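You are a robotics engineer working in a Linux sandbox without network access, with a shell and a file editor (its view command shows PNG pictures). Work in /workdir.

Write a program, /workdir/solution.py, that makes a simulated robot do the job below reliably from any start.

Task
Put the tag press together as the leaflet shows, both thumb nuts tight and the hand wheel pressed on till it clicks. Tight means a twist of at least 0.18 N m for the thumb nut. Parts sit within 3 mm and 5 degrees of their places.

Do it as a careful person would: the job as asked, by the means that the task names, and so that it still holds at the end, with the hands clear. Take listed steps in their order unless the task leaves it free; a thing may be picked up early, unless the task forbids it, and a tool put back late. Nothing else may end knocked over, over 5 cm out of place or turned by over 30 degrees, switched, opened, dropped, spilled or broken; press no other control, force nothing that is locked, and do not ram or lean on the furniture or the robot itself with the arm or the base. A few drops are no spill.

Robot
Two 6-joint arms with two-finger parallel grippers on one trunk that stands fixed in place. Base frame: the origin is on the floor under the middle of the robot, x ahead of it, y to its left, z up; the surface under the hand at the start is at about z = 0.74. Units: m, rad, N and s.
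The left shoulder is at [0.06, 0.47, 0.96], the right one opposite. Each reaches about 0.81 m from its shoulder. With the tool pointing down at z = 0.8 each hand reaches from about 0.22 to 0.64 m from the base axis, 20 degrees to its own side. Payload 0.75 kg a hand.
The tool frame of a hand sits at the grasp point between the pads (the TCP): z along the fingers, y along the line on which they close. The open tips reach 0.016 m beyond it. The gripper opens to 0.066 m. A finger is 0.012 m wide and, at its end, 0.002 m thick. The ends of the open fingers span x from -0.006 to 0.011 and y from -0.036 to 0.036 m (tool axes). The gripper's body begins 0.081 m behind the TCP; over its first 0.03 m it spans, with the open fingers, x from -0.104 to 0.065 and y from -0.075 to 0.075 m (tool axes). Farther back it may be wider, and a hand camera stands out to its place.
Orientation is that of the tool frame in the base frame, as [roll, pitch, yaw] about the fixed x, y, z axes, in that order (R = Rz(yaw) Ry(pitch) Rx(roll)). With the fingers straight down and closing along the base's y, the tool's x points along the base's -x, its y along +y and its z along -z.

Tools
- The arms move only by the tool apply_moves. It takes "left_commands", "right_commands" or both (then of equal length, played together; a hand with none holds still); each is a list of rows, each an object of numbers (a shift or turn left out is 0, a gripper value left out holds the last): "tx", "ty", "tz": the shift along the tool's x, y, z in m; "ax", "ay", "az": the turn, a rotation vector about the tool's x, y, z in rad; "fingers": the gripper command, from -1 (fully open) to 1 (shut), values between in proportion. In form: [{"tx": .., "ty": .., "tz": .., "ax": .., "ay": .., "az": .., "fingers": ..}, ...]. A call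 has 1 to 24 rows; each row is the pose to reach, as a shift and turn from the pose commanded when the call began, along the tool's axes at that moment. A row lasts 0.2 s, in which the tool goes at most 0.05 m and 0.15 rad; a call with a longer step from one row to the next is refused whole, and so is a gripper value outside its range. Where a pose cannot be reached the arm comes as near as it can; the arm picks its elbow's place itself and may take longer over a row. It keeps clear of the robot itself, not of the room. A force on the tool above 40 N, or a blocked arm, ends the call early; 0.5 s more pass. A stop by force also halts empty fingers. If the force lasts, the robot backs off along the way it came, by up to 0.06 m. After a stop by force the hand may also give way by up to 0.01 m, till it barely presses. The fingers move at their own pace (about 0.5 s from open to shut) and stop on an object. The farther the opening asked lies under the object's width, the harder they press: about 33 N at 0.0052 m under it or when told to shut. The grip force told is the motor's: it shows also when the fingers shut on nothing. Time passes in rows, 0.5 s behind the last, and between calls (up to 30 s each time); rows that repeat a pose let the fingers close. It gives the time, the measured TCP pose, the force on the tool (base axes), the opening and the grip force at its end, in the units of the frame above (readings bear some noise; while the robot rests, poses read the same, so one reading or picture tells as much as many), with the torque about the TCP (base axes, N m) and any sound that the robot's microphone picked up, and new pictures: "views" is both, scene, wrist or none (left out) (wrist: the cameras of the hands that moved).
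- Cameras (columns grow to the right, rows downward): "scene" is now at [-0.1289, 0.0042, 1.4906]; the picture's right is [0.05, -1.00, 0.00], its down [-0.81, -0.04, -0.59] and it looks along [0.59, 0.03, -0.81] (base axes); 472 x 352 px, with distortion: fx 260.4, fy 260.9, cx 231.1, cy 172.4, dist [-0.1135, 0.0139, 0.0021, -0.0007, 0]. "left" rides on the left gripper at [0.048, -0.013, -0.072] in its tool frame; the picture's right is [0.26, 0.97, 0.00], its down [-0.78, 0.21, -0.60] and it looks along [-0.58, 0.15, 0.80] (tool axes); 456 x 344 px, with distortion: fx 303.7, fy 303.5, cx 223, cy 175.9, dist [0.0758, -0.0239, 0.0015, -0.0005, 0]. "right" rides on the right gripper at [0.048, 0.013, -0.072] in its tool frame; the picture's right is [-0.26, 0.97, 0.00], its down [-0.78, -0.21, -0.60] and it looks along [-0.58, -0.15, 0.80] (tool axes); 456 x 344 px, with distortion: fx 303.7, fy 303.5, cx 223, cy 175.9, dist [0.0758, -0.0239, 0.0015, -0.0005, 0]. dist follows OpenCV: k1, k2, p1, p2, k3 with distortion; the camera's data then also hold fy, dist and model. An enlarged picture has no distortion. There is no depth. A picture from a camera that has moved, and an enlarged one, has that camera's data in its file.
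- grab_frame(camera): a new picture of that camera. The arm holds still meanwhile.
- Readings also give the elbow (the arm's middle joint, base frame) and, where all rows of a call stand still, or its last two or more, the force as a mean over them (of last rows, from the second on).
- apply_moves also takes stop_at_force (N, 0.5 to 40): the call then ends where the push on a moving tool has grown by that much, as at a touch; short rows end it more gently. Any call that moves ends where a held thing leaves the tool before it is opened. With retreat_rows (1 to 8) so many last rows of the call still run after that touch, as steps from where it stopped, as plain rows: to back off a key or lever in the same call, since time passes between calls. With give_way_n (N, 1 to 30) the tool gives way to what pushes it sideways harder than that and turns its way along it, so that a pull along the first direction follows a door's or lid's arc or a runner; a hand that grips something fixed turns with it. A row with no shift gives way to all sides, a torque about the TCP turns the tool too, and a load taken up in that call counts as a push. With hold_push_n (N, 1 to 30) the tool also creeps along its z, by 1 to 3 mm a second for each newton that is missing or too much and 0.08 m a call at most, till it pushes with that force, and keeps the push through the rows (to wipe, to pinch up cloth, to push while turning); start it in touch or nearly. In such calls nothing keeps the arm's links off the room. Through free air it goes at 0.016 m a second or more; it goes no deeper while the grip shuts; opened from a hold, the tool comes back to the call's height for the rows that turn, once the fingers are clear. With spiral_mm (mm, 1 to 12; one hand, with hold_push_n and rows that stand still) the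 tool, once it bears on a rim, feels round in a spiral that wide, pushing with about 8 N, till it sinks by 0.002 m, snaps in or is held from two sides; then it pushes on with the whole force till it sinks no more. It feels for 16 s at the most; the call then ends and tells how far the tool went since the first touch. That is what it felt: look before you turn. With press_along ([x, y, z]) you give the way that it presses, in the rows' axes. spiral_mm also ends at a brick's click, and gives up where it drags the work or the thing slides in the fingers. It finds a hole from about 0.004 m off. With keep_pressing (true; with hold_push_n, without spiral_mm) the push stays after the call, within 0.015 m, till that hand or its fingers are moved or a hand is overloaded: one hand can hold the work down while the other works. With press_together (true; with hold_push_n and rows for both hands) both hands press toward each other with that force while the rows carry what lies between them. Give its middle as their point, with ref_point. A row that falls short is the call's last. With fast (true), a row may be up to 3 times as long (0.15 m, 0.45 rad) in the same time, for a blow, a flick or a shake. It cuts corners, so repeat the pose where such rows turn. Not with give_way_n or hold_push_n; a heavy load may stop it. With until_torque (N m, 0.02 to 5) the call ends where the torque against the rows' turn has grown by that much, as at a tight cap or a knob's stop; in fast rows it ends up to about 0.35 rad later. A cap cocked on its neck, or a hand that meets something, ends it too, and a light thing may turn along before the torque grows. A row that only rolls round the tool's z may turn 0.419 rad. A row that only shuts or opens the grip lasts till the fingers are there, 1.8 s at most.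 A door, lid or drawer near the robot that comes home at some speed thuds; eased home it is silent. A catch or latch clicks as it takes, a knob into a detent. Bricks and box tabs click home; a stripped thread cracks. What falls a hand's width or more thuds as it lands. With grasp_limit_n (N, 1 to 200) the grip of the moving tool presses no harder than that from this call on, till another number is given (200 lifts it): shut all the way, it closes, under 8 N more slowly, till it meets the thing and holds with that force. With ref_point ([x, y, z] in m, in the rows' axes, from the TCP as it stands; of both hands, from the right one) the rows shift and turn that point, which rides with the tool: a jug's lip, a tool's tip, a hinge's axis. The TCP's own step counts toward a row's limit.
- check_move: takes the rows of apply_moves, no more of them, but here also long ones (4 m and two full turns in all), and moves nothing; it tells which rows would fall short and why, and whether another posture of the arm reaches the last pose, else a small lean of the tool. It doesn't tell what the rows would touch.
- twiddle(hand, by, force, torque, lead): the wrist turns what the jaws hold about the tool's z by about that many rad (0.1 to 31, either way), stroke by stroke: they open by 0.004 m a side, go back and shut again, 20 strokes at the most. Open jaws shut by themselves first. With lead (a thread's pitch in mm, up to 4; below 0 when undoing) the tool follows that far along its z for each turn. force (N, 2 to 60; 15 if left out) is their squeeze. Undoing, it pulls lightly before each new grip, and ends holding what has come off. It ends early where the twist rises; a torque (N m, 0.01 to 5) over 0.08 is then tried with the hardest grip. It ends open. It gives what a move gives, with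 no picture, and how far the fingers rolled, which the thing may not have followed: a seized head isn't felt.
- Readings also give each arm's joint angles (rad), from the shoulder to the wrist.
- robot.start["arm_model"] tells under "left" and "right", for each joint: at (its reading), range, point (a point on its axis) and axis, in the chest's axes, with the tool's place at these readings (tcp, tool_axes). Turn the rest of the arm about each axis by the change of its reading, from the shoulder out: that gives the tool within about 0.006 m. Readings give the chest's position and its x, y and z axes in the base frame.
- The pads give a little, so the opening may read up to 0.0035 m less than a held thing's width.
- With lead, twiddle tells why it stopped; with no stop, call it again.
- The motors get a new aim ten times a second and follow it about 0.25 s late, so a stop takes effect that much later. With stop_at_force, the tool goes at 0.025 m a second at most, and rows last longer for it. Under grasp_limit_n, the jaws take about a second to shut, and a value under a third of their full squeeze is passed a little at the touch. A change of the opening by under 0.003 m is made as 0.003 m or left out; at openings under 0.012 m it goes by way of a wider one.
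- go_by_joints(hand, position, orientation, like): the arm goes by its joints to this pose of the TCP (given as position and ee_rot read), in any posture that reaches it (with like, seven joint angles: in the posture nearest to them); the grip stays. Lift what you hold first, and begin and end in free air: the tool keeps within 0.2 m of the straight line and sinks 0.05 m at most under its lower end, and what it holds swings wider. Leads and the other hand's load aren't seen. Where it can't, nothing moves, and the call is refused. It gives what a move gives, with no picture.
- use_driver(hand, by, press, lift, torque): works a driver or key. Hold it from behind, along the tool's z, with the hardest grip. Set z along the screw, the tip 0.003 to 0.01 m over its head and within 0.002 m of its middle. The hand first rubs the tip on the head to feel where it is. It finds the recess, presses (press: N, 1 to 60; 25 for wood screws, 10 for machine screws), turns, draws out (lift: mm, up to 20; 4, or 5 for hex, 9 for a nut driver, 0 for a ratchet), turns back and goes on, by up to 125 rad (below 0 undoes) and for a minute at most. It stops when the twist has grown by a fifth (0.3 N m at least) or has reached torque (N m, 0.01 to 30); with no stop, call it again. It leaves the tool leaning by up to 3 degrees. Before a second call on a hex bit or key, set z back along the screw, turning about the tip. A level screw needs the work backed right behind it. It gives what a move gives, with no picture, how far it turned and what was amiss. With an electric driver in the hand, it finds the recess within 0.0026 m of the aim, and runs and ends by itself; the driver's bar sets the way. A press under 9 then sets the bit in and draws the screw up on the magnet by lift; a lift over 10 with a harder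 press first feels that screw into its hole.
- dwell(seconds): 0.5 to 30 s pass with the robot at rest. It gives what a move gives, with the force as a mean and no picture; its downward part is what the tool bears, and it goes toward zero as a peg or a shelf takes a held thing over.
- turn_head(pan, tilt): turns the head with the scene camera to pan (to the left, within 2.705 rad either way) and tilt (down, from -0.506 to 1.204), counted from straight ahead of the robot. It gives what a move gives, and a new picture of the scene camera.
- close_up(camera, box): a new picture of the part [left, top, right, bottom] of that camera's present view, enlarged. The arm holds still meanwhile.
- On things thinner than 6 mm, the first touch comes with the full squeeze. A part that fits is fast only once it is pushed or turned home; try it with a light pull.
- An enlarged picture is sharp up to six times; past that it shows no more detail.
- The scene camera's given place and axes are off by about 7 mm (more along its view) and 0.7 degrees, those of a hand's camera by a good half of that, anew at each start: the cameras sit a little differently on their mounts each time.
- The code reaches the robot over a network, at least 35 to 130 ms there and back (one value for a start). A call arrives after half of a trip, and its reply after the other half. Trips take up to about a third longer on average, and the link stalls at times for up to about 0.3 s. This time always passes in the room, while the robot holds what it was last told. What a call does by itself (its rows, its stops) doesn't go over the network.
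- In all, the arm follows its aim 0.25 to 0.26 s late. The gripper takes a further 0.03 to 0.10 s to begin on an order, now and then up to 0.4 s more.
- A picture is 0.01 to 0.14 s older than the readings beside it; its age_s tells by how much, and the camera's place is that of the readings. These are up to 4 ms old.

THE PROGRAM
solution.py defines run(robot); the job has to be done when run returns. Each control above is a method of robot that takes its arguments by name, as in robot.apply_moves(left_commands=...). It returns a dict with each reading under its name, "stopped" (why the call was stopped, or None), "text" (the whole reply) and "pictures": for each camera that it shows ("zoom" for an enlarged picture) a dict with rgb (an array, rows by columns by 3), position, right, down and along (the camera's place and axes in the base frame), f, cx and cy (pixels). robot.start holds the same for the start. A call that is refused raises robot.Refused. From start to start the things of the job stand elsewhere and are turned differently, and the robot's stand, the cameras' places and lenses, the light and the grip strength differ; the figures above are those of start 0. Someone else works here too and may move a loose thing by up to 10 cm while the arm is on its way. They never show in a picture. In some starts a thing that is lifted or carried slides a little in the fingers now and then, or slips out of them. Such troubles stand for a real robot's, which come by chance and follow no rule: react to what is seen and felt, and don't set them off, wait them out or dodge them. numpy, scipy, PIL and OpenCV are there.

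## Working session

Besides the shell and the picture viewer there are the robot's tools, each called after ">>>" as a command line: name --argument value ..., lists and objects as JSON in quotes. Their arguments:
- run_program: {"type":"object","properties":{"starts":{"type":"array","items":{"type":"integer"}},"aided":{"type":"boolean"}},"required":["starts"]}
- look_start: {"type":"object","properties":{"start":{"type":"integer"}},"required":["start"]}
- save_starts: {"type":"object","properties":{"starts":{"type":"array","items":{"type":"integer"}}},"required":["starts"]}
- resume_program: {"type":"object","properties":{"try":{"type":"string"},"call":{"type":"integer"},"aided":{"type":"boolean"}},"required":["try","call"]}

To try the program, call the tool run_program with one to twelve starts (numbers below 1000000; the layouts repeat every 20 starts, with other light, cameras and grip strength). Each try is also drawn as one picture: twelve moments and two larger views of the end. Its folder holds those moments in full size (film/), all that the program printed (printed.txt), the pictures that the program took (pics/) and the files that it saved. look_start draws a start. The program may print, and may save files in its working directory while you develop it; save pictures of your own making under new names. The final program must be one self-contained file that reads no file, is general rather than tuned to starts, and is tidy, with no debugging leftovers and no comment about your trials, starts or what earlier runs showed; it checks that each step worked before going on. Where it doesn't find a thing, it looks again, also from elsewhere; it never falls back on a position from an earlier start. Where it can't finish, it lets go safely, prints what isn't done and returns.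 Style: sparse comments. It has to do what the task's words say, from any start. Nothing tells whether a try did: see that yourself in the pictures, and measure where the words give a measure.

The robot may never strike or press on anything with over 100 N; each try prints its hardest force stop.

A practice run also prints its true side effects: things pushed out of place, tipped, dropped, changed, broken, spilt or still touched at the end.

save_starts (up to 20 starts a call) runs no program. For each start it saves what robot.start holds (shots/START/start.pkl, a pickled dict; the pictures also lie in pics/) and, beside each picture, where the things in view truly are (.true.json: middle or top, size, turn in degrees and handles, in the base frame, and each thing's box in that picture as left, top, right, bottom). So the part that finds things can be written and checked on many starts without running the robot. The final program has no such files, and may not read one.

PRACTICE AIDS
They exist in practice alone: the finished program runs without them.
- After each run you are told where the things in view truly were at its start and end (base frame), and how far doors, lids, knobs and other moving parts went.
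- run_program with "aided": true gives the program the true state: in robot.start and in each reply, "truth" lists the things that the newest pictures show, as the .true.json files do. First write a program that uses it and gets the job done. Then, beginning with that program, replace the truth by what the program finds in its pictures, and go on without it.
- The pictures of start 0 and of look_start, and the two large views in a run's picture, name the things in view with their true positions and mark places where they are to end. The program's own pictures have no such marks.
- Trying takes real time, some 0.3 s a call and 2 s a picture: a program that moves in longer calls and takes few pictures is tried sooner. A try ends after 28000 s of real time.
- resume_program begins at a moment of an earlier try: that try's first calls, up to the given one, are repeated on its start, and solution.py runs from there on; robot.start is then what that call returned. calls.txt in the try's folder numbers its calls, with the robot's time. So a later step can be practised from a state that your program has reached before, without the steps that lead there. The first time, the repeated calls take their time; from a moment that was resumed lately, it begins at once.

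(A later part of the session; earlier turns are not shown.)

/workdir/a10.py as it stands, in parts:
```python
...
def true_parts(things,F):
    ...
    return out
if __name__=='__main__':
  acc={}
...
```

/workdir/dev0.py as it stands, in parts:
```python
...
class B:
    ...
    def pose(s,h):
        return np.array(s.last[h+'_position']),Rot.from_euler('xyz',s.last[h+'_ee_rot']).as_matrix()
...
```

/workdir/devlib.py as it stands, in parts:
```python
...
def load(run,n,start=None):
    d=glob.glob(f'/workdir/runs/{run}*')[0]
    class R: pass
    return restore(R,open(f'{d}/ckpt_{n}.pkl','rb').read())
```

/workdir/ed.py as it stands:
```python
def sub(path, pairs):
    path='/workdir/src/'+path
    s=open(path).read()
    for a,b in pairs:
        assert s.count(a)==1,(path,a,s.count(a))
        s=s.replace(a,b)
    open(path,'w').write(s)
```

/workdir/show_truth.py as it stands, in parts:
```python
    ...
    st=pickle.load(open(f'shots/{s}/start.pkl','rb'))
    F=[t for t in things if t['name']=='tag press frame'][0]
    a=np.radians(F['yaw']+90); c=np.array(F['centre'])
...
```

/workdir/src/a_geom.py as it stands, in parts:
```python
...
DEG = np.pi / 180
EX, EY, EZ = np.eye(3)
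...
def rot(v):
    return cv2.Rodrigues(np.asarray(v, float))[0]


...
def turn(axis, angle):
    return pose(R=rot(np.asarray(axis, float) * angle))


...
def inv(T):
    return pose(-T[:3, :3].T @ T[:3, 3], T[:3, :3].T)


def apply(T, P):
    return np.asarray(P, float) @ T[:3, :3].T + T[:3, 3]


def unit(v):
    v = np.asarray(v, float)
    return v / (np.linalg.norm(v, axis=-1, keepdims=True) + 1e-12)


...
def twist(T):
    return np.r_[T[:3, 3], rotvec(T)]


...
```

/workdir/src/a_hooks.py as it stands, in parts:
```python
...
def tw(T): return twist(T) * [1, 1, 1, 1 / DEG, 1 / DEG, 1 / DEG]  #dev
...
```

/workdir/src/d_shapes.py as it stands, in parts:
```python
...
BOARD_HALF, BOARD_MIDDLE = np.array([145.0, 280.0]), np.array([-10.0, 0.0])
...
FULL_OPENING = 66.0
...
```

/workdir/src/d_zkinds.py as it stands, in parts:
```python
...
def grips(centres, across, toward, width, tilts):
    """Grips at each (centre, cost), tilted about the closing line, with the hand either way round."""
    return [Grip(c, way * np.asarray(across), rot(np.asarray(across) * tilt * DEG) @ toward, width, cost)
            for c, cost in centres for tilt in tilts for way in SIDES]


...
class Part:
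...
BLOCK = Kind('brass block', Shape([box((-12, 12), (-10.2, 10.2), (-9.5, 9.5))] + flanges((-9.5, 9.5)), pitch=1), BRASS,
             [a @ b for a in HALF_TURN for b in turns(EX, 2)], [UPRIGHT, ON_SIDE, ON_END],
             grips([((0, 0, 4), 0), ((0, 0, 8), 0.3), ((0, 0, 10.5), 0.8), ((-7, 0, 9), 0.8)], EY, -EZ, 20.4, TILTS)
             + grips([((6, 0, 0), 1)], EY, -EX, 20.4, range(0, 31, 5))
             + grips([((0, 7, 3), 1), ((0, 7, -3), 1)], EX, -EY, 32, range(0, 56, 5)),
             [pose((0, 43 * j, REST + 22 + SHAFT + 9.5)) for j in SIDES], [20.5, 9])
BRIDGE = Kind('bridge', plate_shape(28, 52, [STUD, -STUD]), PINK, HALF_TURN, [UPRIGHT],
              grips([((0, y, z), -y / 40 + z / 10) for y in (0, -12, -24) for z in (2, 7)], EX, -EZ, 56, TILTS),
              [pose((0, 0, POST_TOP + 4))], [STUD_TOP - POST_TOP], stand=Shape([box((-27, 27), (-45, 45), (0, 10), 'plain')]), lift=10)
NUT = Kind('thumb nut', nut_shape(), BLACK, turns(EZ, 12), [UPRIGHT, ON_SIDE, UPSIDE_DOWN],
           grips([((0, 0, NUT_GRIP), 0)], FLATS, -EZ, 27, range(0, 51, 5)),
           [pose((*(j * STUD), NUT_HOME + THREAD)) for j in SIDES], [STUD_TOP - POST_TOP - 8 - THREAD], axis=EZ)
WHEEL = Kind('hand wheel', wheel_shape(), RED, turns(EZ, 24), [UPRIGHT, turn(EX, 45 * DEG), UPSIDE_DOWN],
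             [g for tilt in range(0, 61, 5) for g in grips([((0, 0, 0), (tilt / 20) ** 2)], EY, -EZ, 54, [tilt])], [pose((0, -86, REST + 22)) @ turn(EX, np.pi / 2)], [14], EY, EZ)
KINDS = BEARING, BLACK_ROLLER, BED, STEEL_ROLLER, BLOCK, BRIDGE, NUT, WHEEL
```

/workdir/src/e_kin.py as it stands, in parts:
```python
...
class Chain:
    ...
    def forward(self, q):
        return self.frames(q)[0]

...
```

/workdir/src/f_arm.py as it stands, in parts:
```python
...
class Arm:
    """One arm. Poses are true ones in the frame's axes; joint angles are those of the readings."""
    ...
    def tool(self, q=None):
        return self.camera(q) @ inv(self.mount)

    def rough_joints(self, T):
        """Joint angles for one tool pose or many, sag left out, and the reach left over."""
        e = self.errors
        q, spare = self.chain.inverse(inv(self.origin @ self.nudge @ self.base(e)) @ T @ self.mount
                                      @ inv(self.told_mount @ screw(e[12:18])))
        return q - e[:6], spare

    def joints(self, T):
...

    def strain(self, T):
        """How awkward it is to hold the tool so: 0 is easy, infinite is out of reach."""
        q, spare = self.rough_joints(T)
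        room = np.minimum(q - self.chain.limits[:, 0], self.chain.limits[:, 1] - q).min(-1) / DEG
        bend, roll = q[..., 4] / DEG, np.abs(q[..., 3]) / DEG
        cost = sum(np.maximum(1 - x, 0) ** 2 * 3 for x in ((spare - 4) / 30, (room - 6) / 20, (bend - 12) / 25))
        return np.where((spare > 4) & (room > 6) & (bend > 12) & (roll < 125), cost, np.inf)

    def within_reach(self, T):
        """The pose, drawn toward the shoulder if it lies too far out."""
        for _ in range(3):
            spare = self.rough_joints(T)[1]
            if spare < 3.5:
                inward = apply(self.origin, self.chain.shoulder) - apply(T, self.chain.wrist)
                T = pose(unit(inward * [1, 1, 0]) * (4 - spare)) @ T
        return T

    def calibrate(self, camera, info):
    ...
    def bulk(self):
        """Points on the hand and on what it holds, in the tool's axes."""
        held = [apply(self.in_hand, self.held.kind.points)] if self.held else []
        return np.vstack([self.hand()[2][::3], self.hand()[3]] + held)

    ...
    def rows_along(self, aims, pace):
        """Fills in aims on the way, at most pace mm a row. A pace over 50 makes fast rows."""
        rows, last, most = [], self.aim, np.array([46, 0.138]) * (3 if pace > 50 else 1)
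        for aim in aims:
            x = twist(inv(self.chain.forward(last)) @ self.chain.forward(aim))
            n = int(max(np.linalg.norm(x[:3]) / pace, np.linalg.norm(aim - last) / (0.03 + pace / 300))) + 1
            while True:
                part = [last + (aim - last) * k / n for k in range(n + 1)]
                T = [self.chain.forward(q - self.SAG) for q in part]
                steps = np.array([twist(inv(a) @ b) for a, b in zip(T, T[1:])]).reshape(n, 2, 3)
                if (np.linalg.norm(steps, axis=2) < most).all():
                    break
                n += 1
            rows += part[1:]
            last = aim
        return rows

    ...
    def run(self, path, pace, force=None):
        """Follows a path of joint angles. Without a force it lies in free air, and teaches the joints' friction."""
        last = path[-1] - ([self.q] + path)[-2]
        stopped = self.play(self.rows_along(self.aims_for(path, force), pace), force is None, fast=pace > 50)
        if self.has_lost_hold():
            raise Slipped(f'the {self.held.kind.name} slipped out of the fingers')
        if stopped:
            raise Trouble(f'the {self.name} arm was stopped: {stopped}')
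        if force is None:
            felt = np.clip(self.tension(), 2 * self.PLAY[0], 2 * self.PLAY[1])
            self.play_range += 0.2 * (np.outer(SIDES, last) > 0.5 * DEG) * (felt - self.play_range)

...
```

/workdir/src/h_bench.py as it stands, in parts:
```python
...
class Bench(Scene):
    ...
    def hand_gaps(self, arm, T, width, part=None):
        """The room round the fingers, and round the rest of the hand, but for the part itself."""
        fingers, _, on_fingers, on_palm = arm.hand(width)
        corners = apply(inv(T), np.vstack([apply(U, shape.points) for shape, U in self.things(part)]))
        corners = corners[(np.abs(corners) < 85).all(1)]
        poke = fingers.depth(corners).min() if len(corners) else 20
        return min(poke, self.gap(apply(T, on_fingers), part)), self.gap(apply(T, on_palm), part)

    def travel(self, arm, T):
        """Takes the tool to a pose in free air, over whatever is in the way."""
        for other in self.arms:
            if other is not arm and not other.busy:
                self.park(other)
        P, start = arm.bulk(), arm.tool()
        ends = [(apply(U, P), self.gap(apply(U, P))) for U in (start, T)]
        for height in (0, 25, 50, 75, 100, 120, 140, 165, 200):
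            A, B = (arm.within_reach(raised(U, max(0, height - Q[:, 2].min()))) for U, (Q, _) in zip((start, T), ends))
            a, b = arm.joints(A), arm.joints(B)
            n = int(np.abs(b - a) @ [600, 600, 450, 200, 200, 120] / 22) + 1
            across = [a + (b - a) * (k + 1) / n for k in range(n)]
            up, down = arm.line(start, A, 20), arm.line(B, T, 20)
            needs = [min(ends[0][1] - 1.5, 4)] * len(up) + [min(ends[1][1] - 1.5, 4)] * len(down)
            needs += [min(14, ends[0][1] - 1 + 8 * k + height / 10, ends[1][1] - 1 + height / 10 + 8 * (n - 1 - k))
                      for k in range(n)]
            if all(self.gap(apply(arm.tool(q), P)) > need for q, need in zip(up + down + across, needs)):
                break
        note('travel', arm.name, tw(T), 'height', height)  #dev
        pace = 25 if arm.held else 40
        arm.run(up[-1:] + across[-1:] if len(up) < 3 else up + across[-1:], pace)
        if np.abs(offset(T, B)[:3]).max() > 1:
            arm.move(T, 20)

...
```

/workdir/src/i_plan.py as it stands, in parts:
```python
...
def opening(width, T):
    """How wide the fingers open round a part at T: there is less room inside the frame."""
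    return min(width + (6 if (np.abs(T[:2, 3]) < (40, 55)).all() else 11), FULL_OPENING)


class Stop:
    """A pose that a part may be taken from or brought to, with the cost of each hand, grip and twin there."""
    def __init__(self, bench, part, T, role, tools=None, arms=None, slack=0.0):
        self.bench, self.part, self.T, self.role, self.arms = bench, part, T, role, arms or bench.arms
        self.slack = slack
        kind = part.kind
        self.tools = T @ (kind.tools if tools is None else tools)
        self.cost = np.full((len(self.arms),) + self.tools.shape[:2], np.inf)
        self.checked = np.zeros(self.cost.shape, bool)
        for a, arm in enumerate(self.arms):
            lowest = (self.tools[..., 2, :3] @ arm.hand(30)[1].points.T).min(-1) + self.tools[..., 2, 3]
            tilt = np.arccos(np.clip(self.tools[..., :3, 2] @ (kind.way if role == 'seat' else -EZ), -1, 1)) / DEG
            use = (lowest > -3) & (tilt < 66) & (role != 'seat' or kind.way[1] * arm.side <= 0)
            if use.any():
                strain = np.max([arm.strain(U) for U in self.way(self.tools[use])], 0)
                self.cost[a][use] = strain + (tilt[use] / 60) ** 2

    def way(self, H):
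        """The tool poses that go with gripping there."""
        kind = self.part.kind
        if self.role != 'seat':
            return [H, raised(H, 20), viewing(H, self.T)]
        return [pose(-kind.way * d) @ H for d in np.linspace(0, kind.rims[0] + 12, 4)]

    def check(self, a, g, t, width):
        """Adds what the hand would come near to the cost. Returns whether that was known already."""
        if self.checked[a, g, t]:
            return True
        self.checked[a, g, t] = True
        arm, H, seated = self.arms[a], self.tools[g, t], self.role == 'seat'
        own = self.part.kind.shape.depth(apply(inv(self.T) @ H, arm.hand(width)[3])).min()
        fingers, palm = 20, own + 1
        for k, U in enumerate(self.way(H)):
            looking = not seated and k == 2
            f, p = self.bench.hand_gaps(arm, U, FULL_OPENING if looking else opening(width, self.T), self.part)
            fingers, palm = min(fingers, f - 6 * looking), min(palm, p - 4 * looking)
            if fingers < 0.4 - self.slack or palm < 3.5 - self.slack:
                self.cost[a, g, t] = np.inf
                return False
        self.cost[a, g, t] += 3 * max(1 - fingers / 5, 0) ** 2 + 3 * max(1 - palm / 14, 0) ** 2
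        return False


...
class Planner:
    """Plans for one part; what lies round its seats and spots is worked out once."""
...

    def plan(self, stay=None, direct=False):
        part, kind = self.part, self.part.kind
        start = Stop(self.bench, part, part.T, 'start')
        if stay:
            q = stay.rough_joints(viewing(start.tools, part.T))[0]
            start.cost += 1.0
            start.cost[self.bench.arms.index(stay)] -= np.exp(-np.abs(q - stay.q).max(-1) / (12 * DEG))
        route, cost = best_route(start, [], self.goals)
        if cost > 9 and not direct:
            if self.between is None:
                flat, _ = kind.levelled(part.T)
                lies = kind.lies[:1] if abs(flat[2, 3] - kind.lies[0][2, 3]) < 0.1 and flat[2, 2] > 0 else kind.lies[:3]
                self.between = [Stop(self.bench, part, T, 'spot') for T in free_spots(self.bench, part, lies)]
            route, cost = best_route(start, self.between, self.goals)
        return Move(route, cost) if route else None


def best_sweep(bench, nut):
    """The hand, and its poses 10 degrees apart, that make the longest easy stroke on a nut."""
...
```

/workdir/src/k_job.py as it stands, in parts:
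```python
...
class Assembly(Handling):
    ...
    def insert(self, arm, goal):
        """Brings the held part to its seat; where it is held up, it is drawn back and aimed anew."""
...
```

```bash
cd /workdir && cat > t5.py <<'E'
from devlib import *
def detail(job,part,a,role,T):
    arm=job.arms[a]; st=Stop(job,part,T,role)
    for g,grip in enumerate(part.kind.grips):
        for t in range(st.tools.shape[1]):
            H=st.tools[g,t]; W=st.way(H)
            sp=[float(arm.rough_joints(U)[1]) for U in W]
            if min(sp)>-5 and H[2,2]<-0.4:
                q=arm.rough_joints(H)[0]/DEG
                print(g,t,'tilt',round(np.arccos(-H[2,2])/DEG),'spare',np.round(sp),'strain',np.array([arm.strain(U) for U in W]).round(1),'q',q.round(0)[3:],'gaps',np.array([job.hand_gaps(arm,U,opening(grip.width,T),part) for U in W]).round(0).ravel())
job=load('026_start0',381)
p=[p for p in job.parts if p.kind is BRIDGE][0]
print(tw(p.T)); print(job.arms[1].errors[:12]/Arm.UNCERTAIN[:12]); print(job.arms[1].chain.limits/DEG)
detail(job,p,1,'start',p.T)
print('seat'); detail(job,p,1,'seat',BRIDGE.seats[0])
E
python3 t5.py | cut -c1-190 | head -70
```

```text
[  88.34 -160.4    13.58   -0.1    -0.11   -0.08]
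[-0.55 -0.2   1.    0.47  1.05 -0.82  0.27 -0.69  0.09  0.9  -0.69 -0.44]
[[-175.  175.]
 [-104.   70.]
 [   2.  178.]
 [-175.  175.]
 [-105.  126.]
 [-175.  175.]]
0 1 tilt 60 spare [36. 39. 55.] strain [inf inf  2.] q [71. 55. 74.] gaps [  6. -21.  17.  -1.  20.  20.]
1 1 tilt 60 spare [36. 39. 57.] strain [inf inf 2.9] q [  70.   55. -105.] gaps [ 6. -1. 17. 15. -4.  3.]
2 1 tilt 55 spare [34. 37. 52.] strain [inf inf 1.7] q [64. 54. 80.] gaps [ 6. -8. 17.  3. 20. 20.]
3 1 tilt 55 spare [34. 36. 57.] strain [inf inf 2.3] q [ 63.  54. -99.] gaps [ 6.  8. 17. 10.  1.  4.]
4 1 tilt 50 spare [32. 34. 47.] strain [inf inf 1.6] q [57. 53. 86.] gaps [ 6.  5. 17.  3. 20. 20.]
5 1 tilt 50 spare [31. 33. 55.] strain [inf inf 1.9] q [ 56.  53. -93.] gaps [ 6. 14. 17. 20.  5. 10.]
6 1 tilt 45 spare [28. 30. 40.] strain [inf inf 1.6] q [49. 54. 93.] gaps [ 6.  5. 16.  8. 20. 20.]
7 1 tilt 45 spare [27. 28. 51.] strain [inf inf 1.6] q [ 48.  54. -86.] gaps [ 6. 12. 16. 20. 17. 18.]
8 1 tilt 40 spare [23. 25. 32.] strain [inf inf 1.7] q [ 42.  55. 100.] gaps [ 6.  6. 16. 17. 20. 20.]
9 1 tilt 40 spare [22. 23. 46.] strain [inf inf 1.5] q [ 41.  56. -79.] gaps [ 6. 19. 16. 20. 20. 20.]
10 1 tilt 35 spare [17. 18. 23.] strain [inf inf 2.5] q [ 35.  58. 106.] gaps [ 6. 11. 16. 20. 20. 20.]
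11 1 tilt 35 spare [15. 16. 40.] strain [inf inf 1.5] q [ 34.  59. -72.] gaps [ 6. 20. 16. 20. 20. 20.]
12 1 tilt 30 spare [11. 11. 13.] strain [inf inf 4.4] q [ 28.  62. 112.] gaps [ 6. 19. 16. 20. 20. 20.]
13 1 tilt 30 spare [ 8.  8. 31.] strain [inf inf 1.7] q [ 27.  63. -66.] gaps [ 6. 20. 16. 20. 20. 20.]
14 1 tilt 25 spare [3. 3. 2.] strain [inf inf inf] q [ 21.  69. 118.] gaps [ 6. 20. 16. 20. 20. 20.]
15 1 tilt 25 spare [-0. -0. 22.] strain [inf inf 2.6] q [ 20.  74. -59.] gaps [ 6. 20. 16. 20. 20. 20.]
34 0 tilt 25 spare [-0. -0. 22.] strain [inf inf 2.6] q [ 20.  74. -59.] gaps [ 6. 20. 16. 20. 20. 20.]
35 0 tilt 25 spare [3. 3. 2.] strain [inf inf inf] q [ 21.  69. 118.] gaps [ 6. 20. 16. 20. 20. 20.]
36 0 tilt 30 spare [ 8.  8. 31.] strain [inf inf 1.7] q [ 27.  63. -66.] gaps [ 6. 20. 16. 20. 20. 20.]
37 0 tilt 30 spare [11. 11. 13.] strain [inf inf 4.4] q [ 28.  62. 112.] gaps [ 6. 19. 16. 20. 20. 20.]
38 0 tilt 35 spare [15. 16. 40.] strain [inf inf 1.5] q [ 34.  59. -72.] gaps [ 6. 20. 16. 20. 20. 20.]
39 0 tilt 35 spare [17. 18. 23.] strain [inf inf 2.5] q [ 35.  58. 106.] gaps [ 6. 11. 16. 20. 20. 20.]
40 0 tilt 40 spare [22. 23. 46.] strain [inf inf 1.5] q [ 41.  56. -79.] gaps [ 6. 19. 16. 20. 20. 20.]
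41 0 tilt 40 spare [23. 25. 32.] strain [inf inf 1.7] q [ 42.  55. 100.] gaps [ 6.  6. 16. 17. 20. 20.]
42 0 tilt 45 spare [27. 28. 51.] strain [inf inf 1.6] q [ 48.  54. -86.] gaps [ 6. 12. 16. 20. 17. 18.]
43 0 tilt 45 spare [28. 30. 40.] strain [inf inf 1.6] q [49. 54. 93.] gaps [ 6.  5. 16.  8. 20. 20.]
44 0 tilt 50 spare [31. 33. 55.] strain [inf inf 1.9] q [ 56.  53. -93.] gaps [ 6. 14. 17. 20.  5. 10.]
45 0 tilt 50 spare [32. 34. 47.] strain [inf inf 1.6] q [57. 53. 86.] gaps [ 6.  5. 17.  3. 20. 20.]
46 0 tilt 55 spare [34. 36. 57.] strain [inf inf 2.3] q [ 63.  54. -99.] gaps [ 6.  8. 17. 10.  1.  4.]
47 0 tilt 55 spare [34. 37. 52.] strain [inf inf 1.7] q [64. 54. 80.] gaps [ 6. -8. 17.  3. 20. 20.]
48 0 tilt 60 spare [36. 39. 57.] strain [inf inf 2.9] q [  70.   55. -105.] gaps [ 6. -1. 17. 15. -4.  3.]
49 0 tilt 60 spare [36. 39. 55.] strain [inf inf  2.] q [71. 55. 74.] gaps [  6. -21.  17.  -1.  20.  20.]
50 1 tilt 60 spare [37. 39. 56.] strain [inf inf 1.9] q [70. 55. 74.] gaps [  6. -16.  20.   4.  20.  20.]
51 1 tilt 60 spare [36. 39. 58.] strain [inf inf 2.8] q [  70.   55. -105.] gaps [ 6.  4. 20. 14. -4.  2.]
52 1 tilt 55 spare [35. 37. 53.] strain [inf inf 1.6] q [64. 54. 80.] gaps [ 6. -3. 20.  5. 20. 20.]
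53 1 tilt 55 spare [35. 37. 58.] strain [inf inf 2.2] q [ 63.  54. -99.] gaps [ 6. 13. 20. 14.  1.  6.]
54 1 tilt 50 spare [32. 34. 48.] strain [inf inf 1.5] q [56. 53. 87.] gaps [ 6.  3. 20.  5. 20. 20.]
55 1 tilt 50 spare [31. 33. 56.] strain [inf inf 1.8] q [ 56.  53. -92.] gaps [ 6. 15. 20. 20.  6. 13.]
56 1 tilt 45 spare [29. 30. 41.] strain [inf inf 1.4] q [49. 54. 93.] gaps [ 6.  2. 20. 12. 20. 20.]
57 1 tilt 45 spare [27. 28. 52.] strain [inf inf 1.5] q [ 48.  54. -85.] gaps [ 6. 13. 20. 20. 19. 20.]
58 1 tilt 40 spare [24. 25. 33.] strain [inf inf 1.6] q [ 42.  55. 100.] gaps [ 6.  7. 20. 20. 20. 20.]
59 1 tilt 40 spare [22. 23. 47.] strain [inf inf 1.4] q [ 41.  56. -79.] gaps [ 6. 20. 20. 20. 20. 20.]
60 1 tilt 35 spare [18. 18. 24.] strain [inf inf 2.3] q [ 34.  58. 106.] gaps [ 6. 14. 20. 20. 20. 20.]
61 1 tilt 35 spare [15. 16. 40.] strain [inf inf 1.4] q [ 34.  59. -72.] gaps [ 6. 20. 20. 20. 20. 20.]
62 1 tilt 30 spare [11. 11. 14.] strain [inf inf 4.1] q [ 28.  63. 113.] gaps [ 6. 20. 20. 20. 20. 20.]
63 1 tilt 30 spare [ 8.  8. 32.] strain [inf inf 1.6] q [ 27.  64. -66.] gaps [ 6. 20. 20. 20. 20. 20.]
64 1 tilt 25 spare [3. 3. 2.] strain [inf inf inf] q [ 21.  70. 119.] gaps [ 6. 20. 20. 20. 20. 20.]
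65 1 tilt 25 spare [-0. -0. 23.] strain [inf inf 2.4] q [ 20.  75. -59.] gaps [ 6. 20. 20. 20. 20. 20.]
84 0 tilt 25 spare [-0. -0. 23.] strain [inf inf 2.4] q [ 20.  75. -59.] gaps [ 6. 20. 20. 20. 20. 20.]
85 0 tilt 25 spare [3. 3. 2.] strain [inf inf inf] q [ 21.  70. 119.] gaps [ 6. 20. 20. 20. 20. 20.]
86 0 tilt 30 spare [ 8.  8. 32.] strain [inf inf 1.6] q [ 27.  64. -66.] gaps [ 6. 20. 20. 20. 20. 20.]
87 0 tilt 30 spare [11. 11. 14.] strain [inf inf 4.1] q [ 28.  63. 113.] gaps [ 6. 20. 20. 20. 20. 20.]
88 0 tilt 35 spare [15. 16. 40.] strain [inf inf 1.4] q [ 34.  59. -72.] gaps [ 6. 20. 20. 20. 20. 20.]
89 0 tilt 35 spare [18. 18. 24.] strain [inf inf 2.3] q [ 34.  58. 106.] gaps [ 6. 14. 20. 20. 20. 20.]
90 0 tilt 40 spare [22. 23. 47.] strain [inf inf 1.4] q [ 41.  56. -79.] gaps [ 6. 20. 20. 20. 20. 20.]
91 0 tilt 40 spare [24. 25. 33.] strain [inf inf 1.6] q [ 42.  55. 100.] gaps [ 6.  7. 20. 20. 20. 20.]
92 0 tilt 45 spare [27. 28. 52.] strain [inf inf 1.5] q [ 48.  54. -85.] gaps [ 6. 13. 20. 20. 19. 20.]
93 0 tilt 45 spare [29. 30. 41.] strain [inf inf 1.4] q [49. 54. 93.] gaps [ 6.  2. 20. 12. 20. 20.]
94 0 tilt 50 spare [31. 33. 56.] strain [inf inf 1.8] q [ 56.  53. -92.] gaps [ 6. 15. 20. 20.  6. 13.]
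95 0 tilt 50 spare [32. 34. 48.] strain [inf inf 1.5] q [56. 53. 87.] gaps [ 6.  3. 20.  5. 20. 20.]
96 0 tilt 55 spare [35. 37. 58.] strain [inf inf 2.2] q [ 63.  54. -99.] gaps [ 6. 13. 20. 14.  1.  6.]
97 0 tilt 55 spare [35. 37. 53.] strain [inf inf 1.6] q [64. 54. 80.] gaps [ 6. -3. 20.  5. 20. 20.]Traceback (most recent call last):
  File "/workdir/t5.py", line 15, in <module>
    print('seat'); detail(job,p,1,'seat',BRIDGE.seats[0])
                   ~~~~~~^^^^^^^^^^^^^^^^^^^^^^^^^^^^^^^^
  File "/workdir/t5.py", line 10, in detail
    print(g,t,'tilt',round(np.arccos(-H[2,2])/DEG),'spare',np.round(sp),'strain',np.array([arm.strain(U) for U in W]).round(1),'q',q.round(0)[3:],'gaps',np.array([job.hand_gaps(arm,U,opening(grip.width,T),part) for U in W]).round(0).ravel())
    ~~~~~^^^^^^^^^^^^^^^^^^^^^^^^^^^^^^^^^^^^^^^^^^^^^^^^^^^^^^^^^^^^^^^^^^^^^^^^^^^^^^^^^^^^^^^^^^^^^^^^^^^^^^^^^^^^^^^^^^^^^^^^^^^^^^^^^^^^^^^^^^^^^^^^^^^^^^^^^^^^^^^^^^^^^^^^^^^^^^^^^^^^^^^^^^^^^^^^^^^^^^^^^^^^^^^^^^^^^^^^^^^^^^^^^^^^^^^^
BrokenPipeError: [Errno 32] Broken pipe
```

```bash
cd /workdir && awk '/CHECKPOINT 494/,/CHECKPOINT 698/' runs/026_start0/notes.txt | cut -c1-200 | sed -n '1,50p'
```

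```text
CHECKPOINT 494 t 897.30 cpu 96.56 01:39:32
===== a thumb nut is not tight
SWEEP left 13 [ 17.18 -43.76 136.49 -18.3  139.     6.66]
travel right [-230.74 -512.54  248.72    3.67 -178.     -1.09] height 0
travel left [-38.01 -58.54 160.35 -18.3  139.     6.66] height 0
  [s156_sight] 0.51 469 [ 0.2 -0.9  0.1 -0.2 -0.3 -0.1]
  [s157_locate] 0.64 190 [ 2.7  0.9 -0.7  0.5 -0.   3. ]
travel left [  1.66 -47.92 155.64 -18.3  139.     6.66] height 0
  [s158_locate] 0.65 182 [-1.2 -0.3  0.7 -0.3 -0.4  1.2]
  [s159_nut] 0.63 192 [-0.6 -0.2  0.4  0.  -0.  -0.6] [ 1.6 -1.9 -0.7  0.  -0.  -0.3]
  [s160_nut] 0.61 192 [-0.4 -0.3  0.2  0.   0.   0.2] [ 0.3 -0.5  0.   0.2  0.3 -0.2]
stroke 123.56 120.00 [-0.44 -0.33  0.08 -0.07 -0.25 -0.16] [-12.02   6.81   5.15] [-0.05 -0.16  0.15] 26.70 927.10
  [s161_nut] 0.62 191 [ 0.1  0.  -0.1  0.   0.  -0.2] [-4.   0.1 -1.1  0.1 -0.3 -0.3]
  [s162_nut] 0.62 192 [ 0.1  0.3  0.1  0.  -0.  -0.6] [-1.2 -1.2  0.1 -0.  -0.  -0.9]
stroke 123.21 120.00 [-0.95 -0.27  0.29 -0.14 -0.48 -0.04] [-11.33   6.73   5.27] [-0.07 -0.32  0.15] 25.80 947.50
  [s163_nut] 0.62 190 [-0.4 -0.  -0.2  0.   0.  -0.7] [-4.1 -0.7 -0.6 -0.3 -0.4 -0.6]
  [s164_nut] 0.62 192 [-0.1 -0.1  0.1  0.   0.  -0.1] [-1.3  0.2 -0.8 -0.1 -0.1 -0.2]
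stroke 122.72 120.00 [-1.11  0.1   0.45  0.68 -0.34  0.16] [-19.8   14.37   2.63] [ 0.04 -0.23  0.14] 26.10 968.60
  [s165_nut] 0.62 186 [-0.1 -0.3 -0.   0.   0.   0.2] [-5.9  3.3 -1.4  0.1  0.3 -0.1]
  [s166_nut] 0.62 193 [ 0.1 -0.2  0.2  0.   0.   0.2] [-0.1 -0.   1.2 -0.  -0.1  0.2]
stroke 122.46 120.00 [-0.36  0.17 -0.23  0.09 -0.38 -0.01] [-14.87  10.49   4.52] [-0.19 -0.15  0.18] 26.70 988.30
  [s167_nut] 0.65 189 [ 0.1  0.3 -0.2  0.   0.   1.2] [-5.6  0.5 -0.5  0.9 -0.5  0.5]
  [s168_nut] 0.64 192 [-0.1 -0.1 -0.1  0.   0.   0.1] [-0.6 -1.4 -0.7  0.5 -0.  -0.2]
stroke 121.77 120.00 [-0.55  0.24 -0.02 -0.05 -0.54 -0.2 ] [-12.64   8.1    5.6 ] [ 0.15 -0.12  0.15] 25.80 1009.90
  [s169_nut] 0.65 190 [-0.1 -0.2 -0.1  0.   0.  -0.6] [-4.1 -0.7 -2.3 -0.  -0.5 -0.7]
  [s170_nut] 0.61 192 [ 0.1  0.1  0.2  0.   0.  -0.7] [-0.3 -0.6  0.3 -0.4 -0.1 -0.7]
stroke 121.52 120.00 [-0.5   0.15 -0.31  0.07 -0.31 -0.21] [-11.59   8.07   5.51] [-0.09 -0.37  0.15] 26.40 1031.10
  [s171_nut] 0.64 189 [ 0.2 -0.1 -0.1 -0.   0.   1.3] [-3.8  0.4 -1.3  0.8 -0.2  1. ]
  [s172_nut] 0.65 192 [-0.5 -0.1  0.2  0.   0.  -0. ] [ 0.3 -0.4  0.6 -0.1  0.1 -0.1]
stroke 121.14 120.00 [-0.1   0.5  -0.51  0.09 -0.36 -0.19] [-12.15   8.24   4.94] [-0.12 -0.1   0.19] 26.70 1052.40
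  [s173_nut] 0.63 193 [ 0.   0.3 -0.4  0.   0.  -0.2] [-2.  -0.1 -0.5 -0.  -0.4  0. ]
  [s174_nut] 0.63 192 [ 0.5 -0.1  0.2  0.  -0.   0.1] [-0.1 -1.8 -1.5  0.3  0.1 -0.2]
stroke 120.50 120.00 [-0.85 -0.28  0.27  0.08 -0.48 -0.14] [-12.14   8.26   5.97] [-0.09 -0.35  0.14] 25.80 1072.70
  [s175_nut] 0.65 191 [-0.2 -0.1  0.   0.   0.  -0.9] [-3.6  1.3 -1.4 -0.4 -0.2 -0.6]
  [s176_nut] 0.64 187 [ 0.5 -0.1  1.3  0.  -0.  -0.2] [ 3.   1.1  2.1 -0.6  0.2 -0.1]
  [s177_nut] 0.55 192 [-1.3 -0.3 -1.1 -0.   0.  -1.8] [-2.  -0.7 -1.1 -0.9 -0.3 -1.5]
stroke 120.31 120.00 [ 0.36  0.64 -0.97  0.06 -0.26 -0.33] [-14.95  11.21   4.23] [0.17 0.02 0.11] 26.40 1102.40
  [s178_nut] 0.63 190 [ 0.5  0.2 -0.1  0.   0.  -0.5] [-5.1  1.2 -1.8 -0.5 -0.2 -0.7]
  [s179_nut] 0.64 188 [ 0.1 -0.3  0.   0.   0.   0.9] [ 1.1 -0.1  3.2  0.8  0.1  0.7]
  [s180_nut] 0.65 194 [ 0.   0.2 -0.   0.   0.   1. ] [-0.9 -0.9 -0.9  0.9 -0.1  0.5]
stroke 119.81 120.00 [-0.49  0.75 -0.43  0.11 -0.8   0.06] [-13.99   9.19   6.66] [ 0.13 -0.18  0.14] 26.70 1127.70
  [s181_nut] 0.63 188 [ 0.1 -0.2 -0.1  0.  -0.  -1.1] [-6.9 -0.3 -4.7 -0.  -0.7 -1.2]
  [s182_nut] 0.62 189 [ 0.1 -0.  -0.1  0.   0.  -1. ] [ 1.9  1.7  1.2 -1.1  0.1 -0.6]
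  [s183_nut] 0.64 187 [ 0.   0.  -0.1  0.   0.  -0.6] [ 2.4  0.2  1.2 -0.6  0.1 -0.1]
stroke 119.12 120.00 [-0.77  0.38 -0.19  0.02 -0.62 -0.52] [-11.98   8.1    8.  ] [-0.14  0.03  0.16] 25.80 1159.80
  [s184_nut] 0.65 188 [ 0.1  0.1  0.1  0.  -0.  -0.4] [-8.  -0.1 -4.5  0.1 -1.  -0.4]
  [s185_nut] 0.63 193 [-0.  -0.2  0.1  0.   0.   0.8] [-1.2 -1.8 -1.6  1.   0.   0.2]
stroke 118.94 120.00 [-0.65  0.17 -0.41  0.35 -0.75 -0.15] [-14.91   9.84   6.04] [ 0.13 -0.23  0.14] 26.40 1183.00
  [s186_nut] 0.64 190 [-0.   0.1 -0.1 -0.   0.  -0.8] [-4.2  0.7 -5.3 -0.1 -0.2 -0.6]
  [s187_nut] 0.63 192 [ 0.1 -0.2  0.   0.   0.   0.7] [-1.9 -2.5 -2.6  0.8 -0.1  0.3]
```

```bash
cd /workdir && sed -i 's/q.round(0)\[3:\]/q.round(1)/' t5.py && python3 t5.py 2>/dev/null > tmp/o.txt; grep -E "^(7|9|11|57|59|257|259|261|207|209) " tmp/o.txt | cut -c1-200; sed -n '/seat/,$p' tmp/o.txt | awk 'NR%12==2' | cut -c1-220 | head; python3 -c "
import pickle;s=pickle.load(open('shots/0/start.pkl','rb'));print(s['arm_model']['right']['range'])"
```

```text
7 1 tilt 45 spare [27. 28. 51.] strain [inf inf 1.6] q [ 26.5  67.3  44.5  48.4  53.8 -85.8] gaps [ 6. 12. 16. 20. 17. 18.]
9 1 tilt 40 spare [22. 23. 46.] strain [inf inf 1.5] q [ 27.7  67.8  40.9  41.   55.5 -79. ] gaps [ 6. 19. 16. 20. 20. 20.]
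11 1 tilt 35 spare [15. 16. 40.] strain [inf inf 1.5] q [ 29.   69.1  36.   33.8  58.6 -72.4] gaps [ 6. 20. 16. 20. 20. 20.]
57 1 tilt 45 spare [27. 28. 52.] strain [inf inf 1.5] q [ 26.5  66.6  44.7  48.3  54.  -85.5] gaps [ 6. 13. 20. 20. 19. 20.]
59 1 tilt 40 spare [22. 23. 47.] strain [inf inf 1.4] q [ 27.7  67.2  41.1  40.8  55.8 -78.7] gaps [ 6. 20. 20. 20. 20. 20.]
207 1 tilt 45 spare [16. 17. 46.] strain [inf inf 2.2] q [ 28.6  71.1  36.5  46.3  55.1 -80.5] gaps [ 6. 17. 16. 20.  6.  7.]
209 1 tilt 40 spare [10. 11. 42.] strain [inf inf  2.] q [ 29.8  72.5  31.2  38.7  58.  -73.5] gaps [ 6. 19. 16. 20. 10. 14.]
257 1 tilt 45 spare [16. 17. 47.] strain [inf inf 2.1] q [ 28.6  70.5  36.8  46.1  55.3 -80.3] gaps [ 6. 18. 20. 20.  7.  9.]
259 1 tilt 40 spare [10. 11. 43.] strain [inf inf 1.9] q [ 29.8  71.9  31.5  38.6  58.3 -73.2] gaps [ 6. 20. 20. 20. 13. 15.]
261 1 tilt 35 spare [ 4.  4. 37.] strain [inf inf 1.9] q [ 31.   75.2  22.6  31.3  63.6 -66.1] gaps [ 6. 20. 20. 20. 19. 20.]
7 1 tilt 45 spare [7. 6. 5. 4.] strain [inf inf inf inf] q [ 44.3  66.9  27.5  36.3  54.5 -56.4] gaps [ 7. 20. 11. 20. 17. 20. 20. 20.]
57 1 tilt 45 spare [6. 6. 4. 3.] strain [inf inf inf inf] q [ 44.3  66.7  27.   36.   55.1 -55.9] gaps [11. 20. 13. 20. 19. 20. 20. 20.]
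0 1 tilt 60 spare [33. 33. 33. 33.] strain [2.2 2.  1.7 1.5] q [41.6 61.3 48.4 66.4 42.8 93.4] gaps [ 5. 20.  6. 20. 11. 20. 18. 20.]
44 0 tilt 50 spare [16. 16. 15. 14.] strain [3.9 3.7 3.6 3.6] q [ 43.4  63.5  36.8  45.2  48.4 -65.4] gaps [ 5. 20. 11. 20. 15. 20. 20. 20.]
56 1 tilt 45 spare [10.  9.  8.  7.] strain [inf inf inf 5.4] q [ 44.   65.1  31.   37.6  53.4 121.7] gaps [ 9. 20. 12. 20. 20. 20. 20. 20.]
100 1 tilt 60 spare [25. 25. 25. 25.] strain [3.2 2.8 2.6 2.3] q [42.5 63.7 43.4 64.1 43.1 97.1] gaps [ 6. 20.  8. 20. 11. 20. 19. 20.]
144 0 tilt 50 spare [24. 24. 23. 22.] strain [2.3 2.2 2.1 2. ] q [ 42.6  60.5  42.8  47.3  47.  -69.1] gaps [ 4. 20.  8. 20. 12. 20. 18. 20.]
156 1 tilt 45 spare [ 2.  1. -0. -2.] strain [inf inf inf inf] q [ 44.8  71.3  18.6  34.8  57.9 127. ] gaps [10. 20. 14. 20. 20. 20. 20. 20.]
201 1 tilt 60 spare [15. 15. 15. 14.] strain [inf inf inf 4.3] q [ 43.6  66.9  35.8  59.7  44.  -76.4] gaps [ 6.  7.  6. 12. 10. 15. 14. 20.]
245 0 tilt 50 spare [35. 35. 34. 33.] strain [1.4 1.2 1.  0.9] q [ 41.3  57.7  49.5  50.7  45.5 105.7] gaps [ 4. 20.  5. 20.  9. 20. 15. 20.]
289 0 tilt 35 spare [5. 4. 3. 1.] strain [inf inf inf inf] q [ 44.2  65.5  25.6  26.3  63.  129.9] gaps [ 4. 20.  8. 20. 12. 20. 17. 20.]
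[[-3.05433, 3.05433], [-1.81514, 1.22173], [0.0, 0.0], [0.03491, 3.10669], [-3.05433, 3.05433], [-1.8326, 2.19911], [-3.05433, 3.05433]]
```

```bash
cd /workdir && cp -r src tmp/src_ctx5 && cat > tmp/e1.py <<'E'
import sys; sys.path.insert(0,'/workdir')
from ed import sub
sub('f_arm.py',[
("""        return q - e[:6], spare
""","""        q = q - e[:6]
        return q, np.minimum(spare, 2.5 * (self.chain.limits[1, 1] - q[..., 1]) / DEG)
"""),
("""    def strain(self, T):
        \"\"\"How awkward it is to hold the tool so: 0 is easy, infinite is out of reach.\"\"\"
        q, spare = self.rough_joints(T)
        room = np.minimum(q - self.chain.limits[:, 0], self.chain.limits[:, 1] - q).min(-1) / DEG
""","""    def strain(self, T, give=0):
        \"\"\"How awkward it is to hold the tool so, or up to give mm nearer: 0 is easy, infinite is out of reach.\"\"\"
        q, spare = self.rough_joints(T)
        spare = spare + give
        room = np.minimum(q - self.chain.limits[:, 0], self.chain.limits[:, 1] - q)[..., [0, 3, 4, 5]].min(-1) / DEG
"""),
("""        for _ in range(3):
            spare = self.rough_joints(T)[1]
            if spare < 3.5:
                inward = apply(self.origin, self.chain.shoulder) - apply(T, self.chain.wrist)
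                T = pose(unit(inward * [1, 1, 0]) * (4 - spare)) @ T
        return T
""","""        for _ in range(12):
            spare = self.rough_joints(T)[1]
            if spare > 3:
                break
            inward = apply(self.origin, self.chain.shoulder) - apply(T, self.chain.wrist)
            T = pose(unit(inward * [1, 1, 0]) * (4 - spare) / 2) @ T
        return T
"""),
("""        \"\"\"Fills in aims on the way, at most pace mm a row. A pace over 50 makes fast rows.\"\"\"
        rows, last, most = [], self.aim, np.array([46, 0.138]) * (3 if pace > 50 else 1)
        for aim in aims:
            x = twist(inv(self.chain.forward(last)) @ self.chain.forward(aim))
            n = int(max(np.linalg.norm(x[:3]) / pace, np.linalg.norm(aim - last) / (0.03 + pace / 300))) + 1
""","""        \"\"\"Fills in aims on the way, at most pace mm a row (one pace, or one for each aim). Over 50 makes fast rows.\"\"\"
        rows, last = [], self.aim
        for aim, pace in zip(aims, np.broadcast_to(pace, len(aims))):
            most = np.array([46, 0.142]) * (3 if pace > 50 else 1)
            x = twist(inv(self.chain.forward(last)) @ self.chain.forward(aim))
            n = int(max(np.linalg.norm(x[:3]) / pace, np.abs(aim - last).max() / (0.03 + pace / 300))) + 1
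"""),
("force is None, fast=pace > 50)","force is None, fast=bool(np.max(pace) > 50))"),
])
sub('i_plan.py',[
("""                strain = np.max([arm.strain(U) for U in self.way(self.tools[use])], 0)
""","""                gives = (0, 0, 0, 0) if role == 'seat' else (0, 3, 20)
                strain = np.max([arm.strain(U, give) for U, give in zip(self.way(self.tools[use]), gives)], 0)
"""),
("""            looking = not seated and k == 2
            f, p = self.bench.hand_gaps(arm, U, FULL_OPENING if looking else opening(width, self.T), self.part)
            fingers, palm = min(fingers, f - 6 * looking), min(palm, p - 4 * looking)
            if fingers < 0.4 - self.slack or palm < 3.5 - self.slack:
                self.cost[a, g, t] = np.inf
                return False
        self.cost[a, g, t] += 3 * max(1 - fingers / 5, 0) ** 2 + 3 * max(1 - palm / 14, 0) ** 2
""","""            if not seated and k == 2:
                f, p = np.subtract(self.bench.hand_gaps(arm, arm.within_reach(U), FULL_OPENING, self.part), (6, 4))
                blocked = min(f, p) < 0
            else:
                f, p = self.bench.hand_gaps(arm, U, opening(width, self.T), self.part)
                blocked = min(f + 0.8, p - 1, palm - 1) < -self.slack
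            if blocked:
                self.cost[a, g, t] = np.inf
                return False
            fingers, palm = min(fingers, f), min(palm, p)
        self.cost[a, g, t] += (3 * max(1 - fingers / 5, 0) ** 2 + 8 * max(0.4 - fingers, 0)
                               + 3 * max(1 - palm / 14, 0) ** 2 + 3 * max(3.5 - palm, 0))
"""),
("""    def plan(self, stay=None, direct=False):
        part, kind = self.part, self.part.kind
        start = Stop(self.bench, part, part.T, 'start')
""","""    def plan(self, stay=None):
        \"\"\"Without a hand that has looked at the part, and had better stay, its place counts as roughly known.\"\"\"
        part, kind = self.part, self.part.kind
        start = Stop(self.bench, part, part.T, 'start', slack=0.7 if stay else 6)
"""),
("if cost > 9 and not direct:","if cost > 9:"),
])
sub('h_bench.py',[
("""        P, start = arm.bulk(), arm.tool()
        ends =""","""        P, start, T = arm.bulk(), arm.tool(), arm.within_reach(T)
        ends ="""),
])
E
python3 tmp/e1.py && cat > t_plan.py <<'E'
from a10 import *
class R:
    def __init__(s,st): s.start=st
def setup(s,seed=None):
    st=pickle.load(open(f'/workdir/shots/{s}/start.pkl','rb')); things=json.load(open(f'/workdir/shots/{s}/pics/000_scene.true.json'))['things']
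    c=1000*np.array([t for t in things if t['name']=='tag press frame'][0]['centre']); F=pose((c[0],c[1],746))
    b=Assembly(R(st)); b.origin=inv(F)
    rng=np.random.default_rng(seed)
    for a in b.arms:
        a.origin=b.origin
        if seed is not None:
            x=rng.normal(size=len(a.errors))*0.8; x[6:9]*=0.5; x[12:]=0; a.errors=x*a.UNCERTAIN
    for k,T,tilt in true_parts(things,F):
        if k is BLOCK and tilt==90: T=T@turn(EX,np.pi/2)
        elif k is WHEEL and tilt: T=pose(T[:3,3]-[0,5,2],rot(EX*45*DEG))
        elif k in(BLOCK,NUT) and tilt:
            out=T[:2,3]-BOARD_MIDDLE; j=(abs(out)-BOARD_HALF).argmax(); T=pose(T[:3,3],rot(np.cross(EZ,np.eye(3)[j]*np.sign(out[j]))*tilt*DEG)@T[:3,:3])
        b.parts.append(Part(k,T))
        if k.stand: b.stands.append((k.stand,pose((*T[:2,3],0),T[:3,:3])))
    return b,F
def descr(H,arm):
    return f'{np.arccos(-H[2,2])/DEG:.0f}/s{float(arm.rough_joints(H)[1]):.0f}'
if __name__=='__main__':
  seed=int(sys.argv[1])
  for s in map(int,sys.argv[2:]):
    b,F=setup(s,seed*100+s); out=f'start {s} {F[:2,3]}'; t0=time.time()
    for kind in KINDS:
        for _ in kind.seats:
            line=''; t=time.time(); worst=0
            for hop in range(5):
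                ms=[Planner(b,p).plan() for p in b.parts if p.kind is kind and p.seat is None]
                ms=[m for m in ms if m]
                if not ms: line+=' NONE'; worst=99; b.parts.remove([p for p in b.parts if p.kind is kind and p.seat is None][0]); break
                m=min(ms,key=lambda m:m.cost); a=b.arms.index(m.arm); g=kind.grips.index(m.grip); H=m.to.tools[g,m.to.cost[a,g].argmin()]
                worst=max(worst,m.cost)
                line+=f' [{m.arm.name[0]} c{m.cost:.0f} {descr(m.tool,m.arm)}>{descr(H,m.arm)}]'
                m.part.T=m.to.T
                if m.to.role=='seat': m.part.seat=[k for k,T in enumerate(kind.seats) if T is m.to.T][0]; break
            if worst>10: out+=f' | {kind.name.split()[-1][:6]}{line}'
            if kind is NUT and worst<99:
                try: arm,tools=best_sweep(b,m.part); out+=f' sw{10*(len(tools)-1)}'
                except Trouble: out+=' NOSWEEP'
    print(out,f'{time.time()-t0:.0f}s',flush=True)
E
export OMP_NUM_THREADS=1 OPENBLAS_NUM_THREADS=1; (python3 t_plan.py 1 0 1 2 3 4 5 6 7 8 9 > tmp/p1.txt 2>&1 &) ; python3 t_plan.py 1 10 11 12 13 14 15 16 17 18 19 > tmp/p2.txt 2>&1; sleep 20; cat tmp/p1.txt tmp/p2.txt
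```

```text
start 0 [500.  90.] | block [r c10 55/s34>55/s39] [l c4 0/s40>0/s47] sw300 sw120 13s
start 1 [450. -60.] sw300 sw300 20s
start 2 [450. -60.] sw300 sw120 19s
start 3 [500. -60.] sw180 sw120 21s
start 4 [450.  40.] sw120 sw300 11s
start 5 [400.  40.] sw300 sw120 17s
start 6 [500. -10.] sw120 sw120 15s
start 7 [500.  40.] sw300 sw60 10s
start 8 [450.  90.] sw300 sw120 9s
start 9 [450.  40.] sw300 sw120 10s
start 10 [450.  40.] sw120 sw300 14s
start 11 [450.  40.] sw120 sw300 12s
start 12 [450.  40.] sw120 sw300 14s
start 13 [450. -60.] sw300 sw150 30s
start 14 [450. -60.] sw300 sw150 17s
start 15 [450.  40.] sw120 sw300 12s
start 16 [450. -60.] sw300 sw120 19s
start 17 [500. -60.] sw150 sw120 22s
start 18 [500. -60.] sw120 sw120 22s
start 19 [400. -10.] sw300 sw300 16s
```

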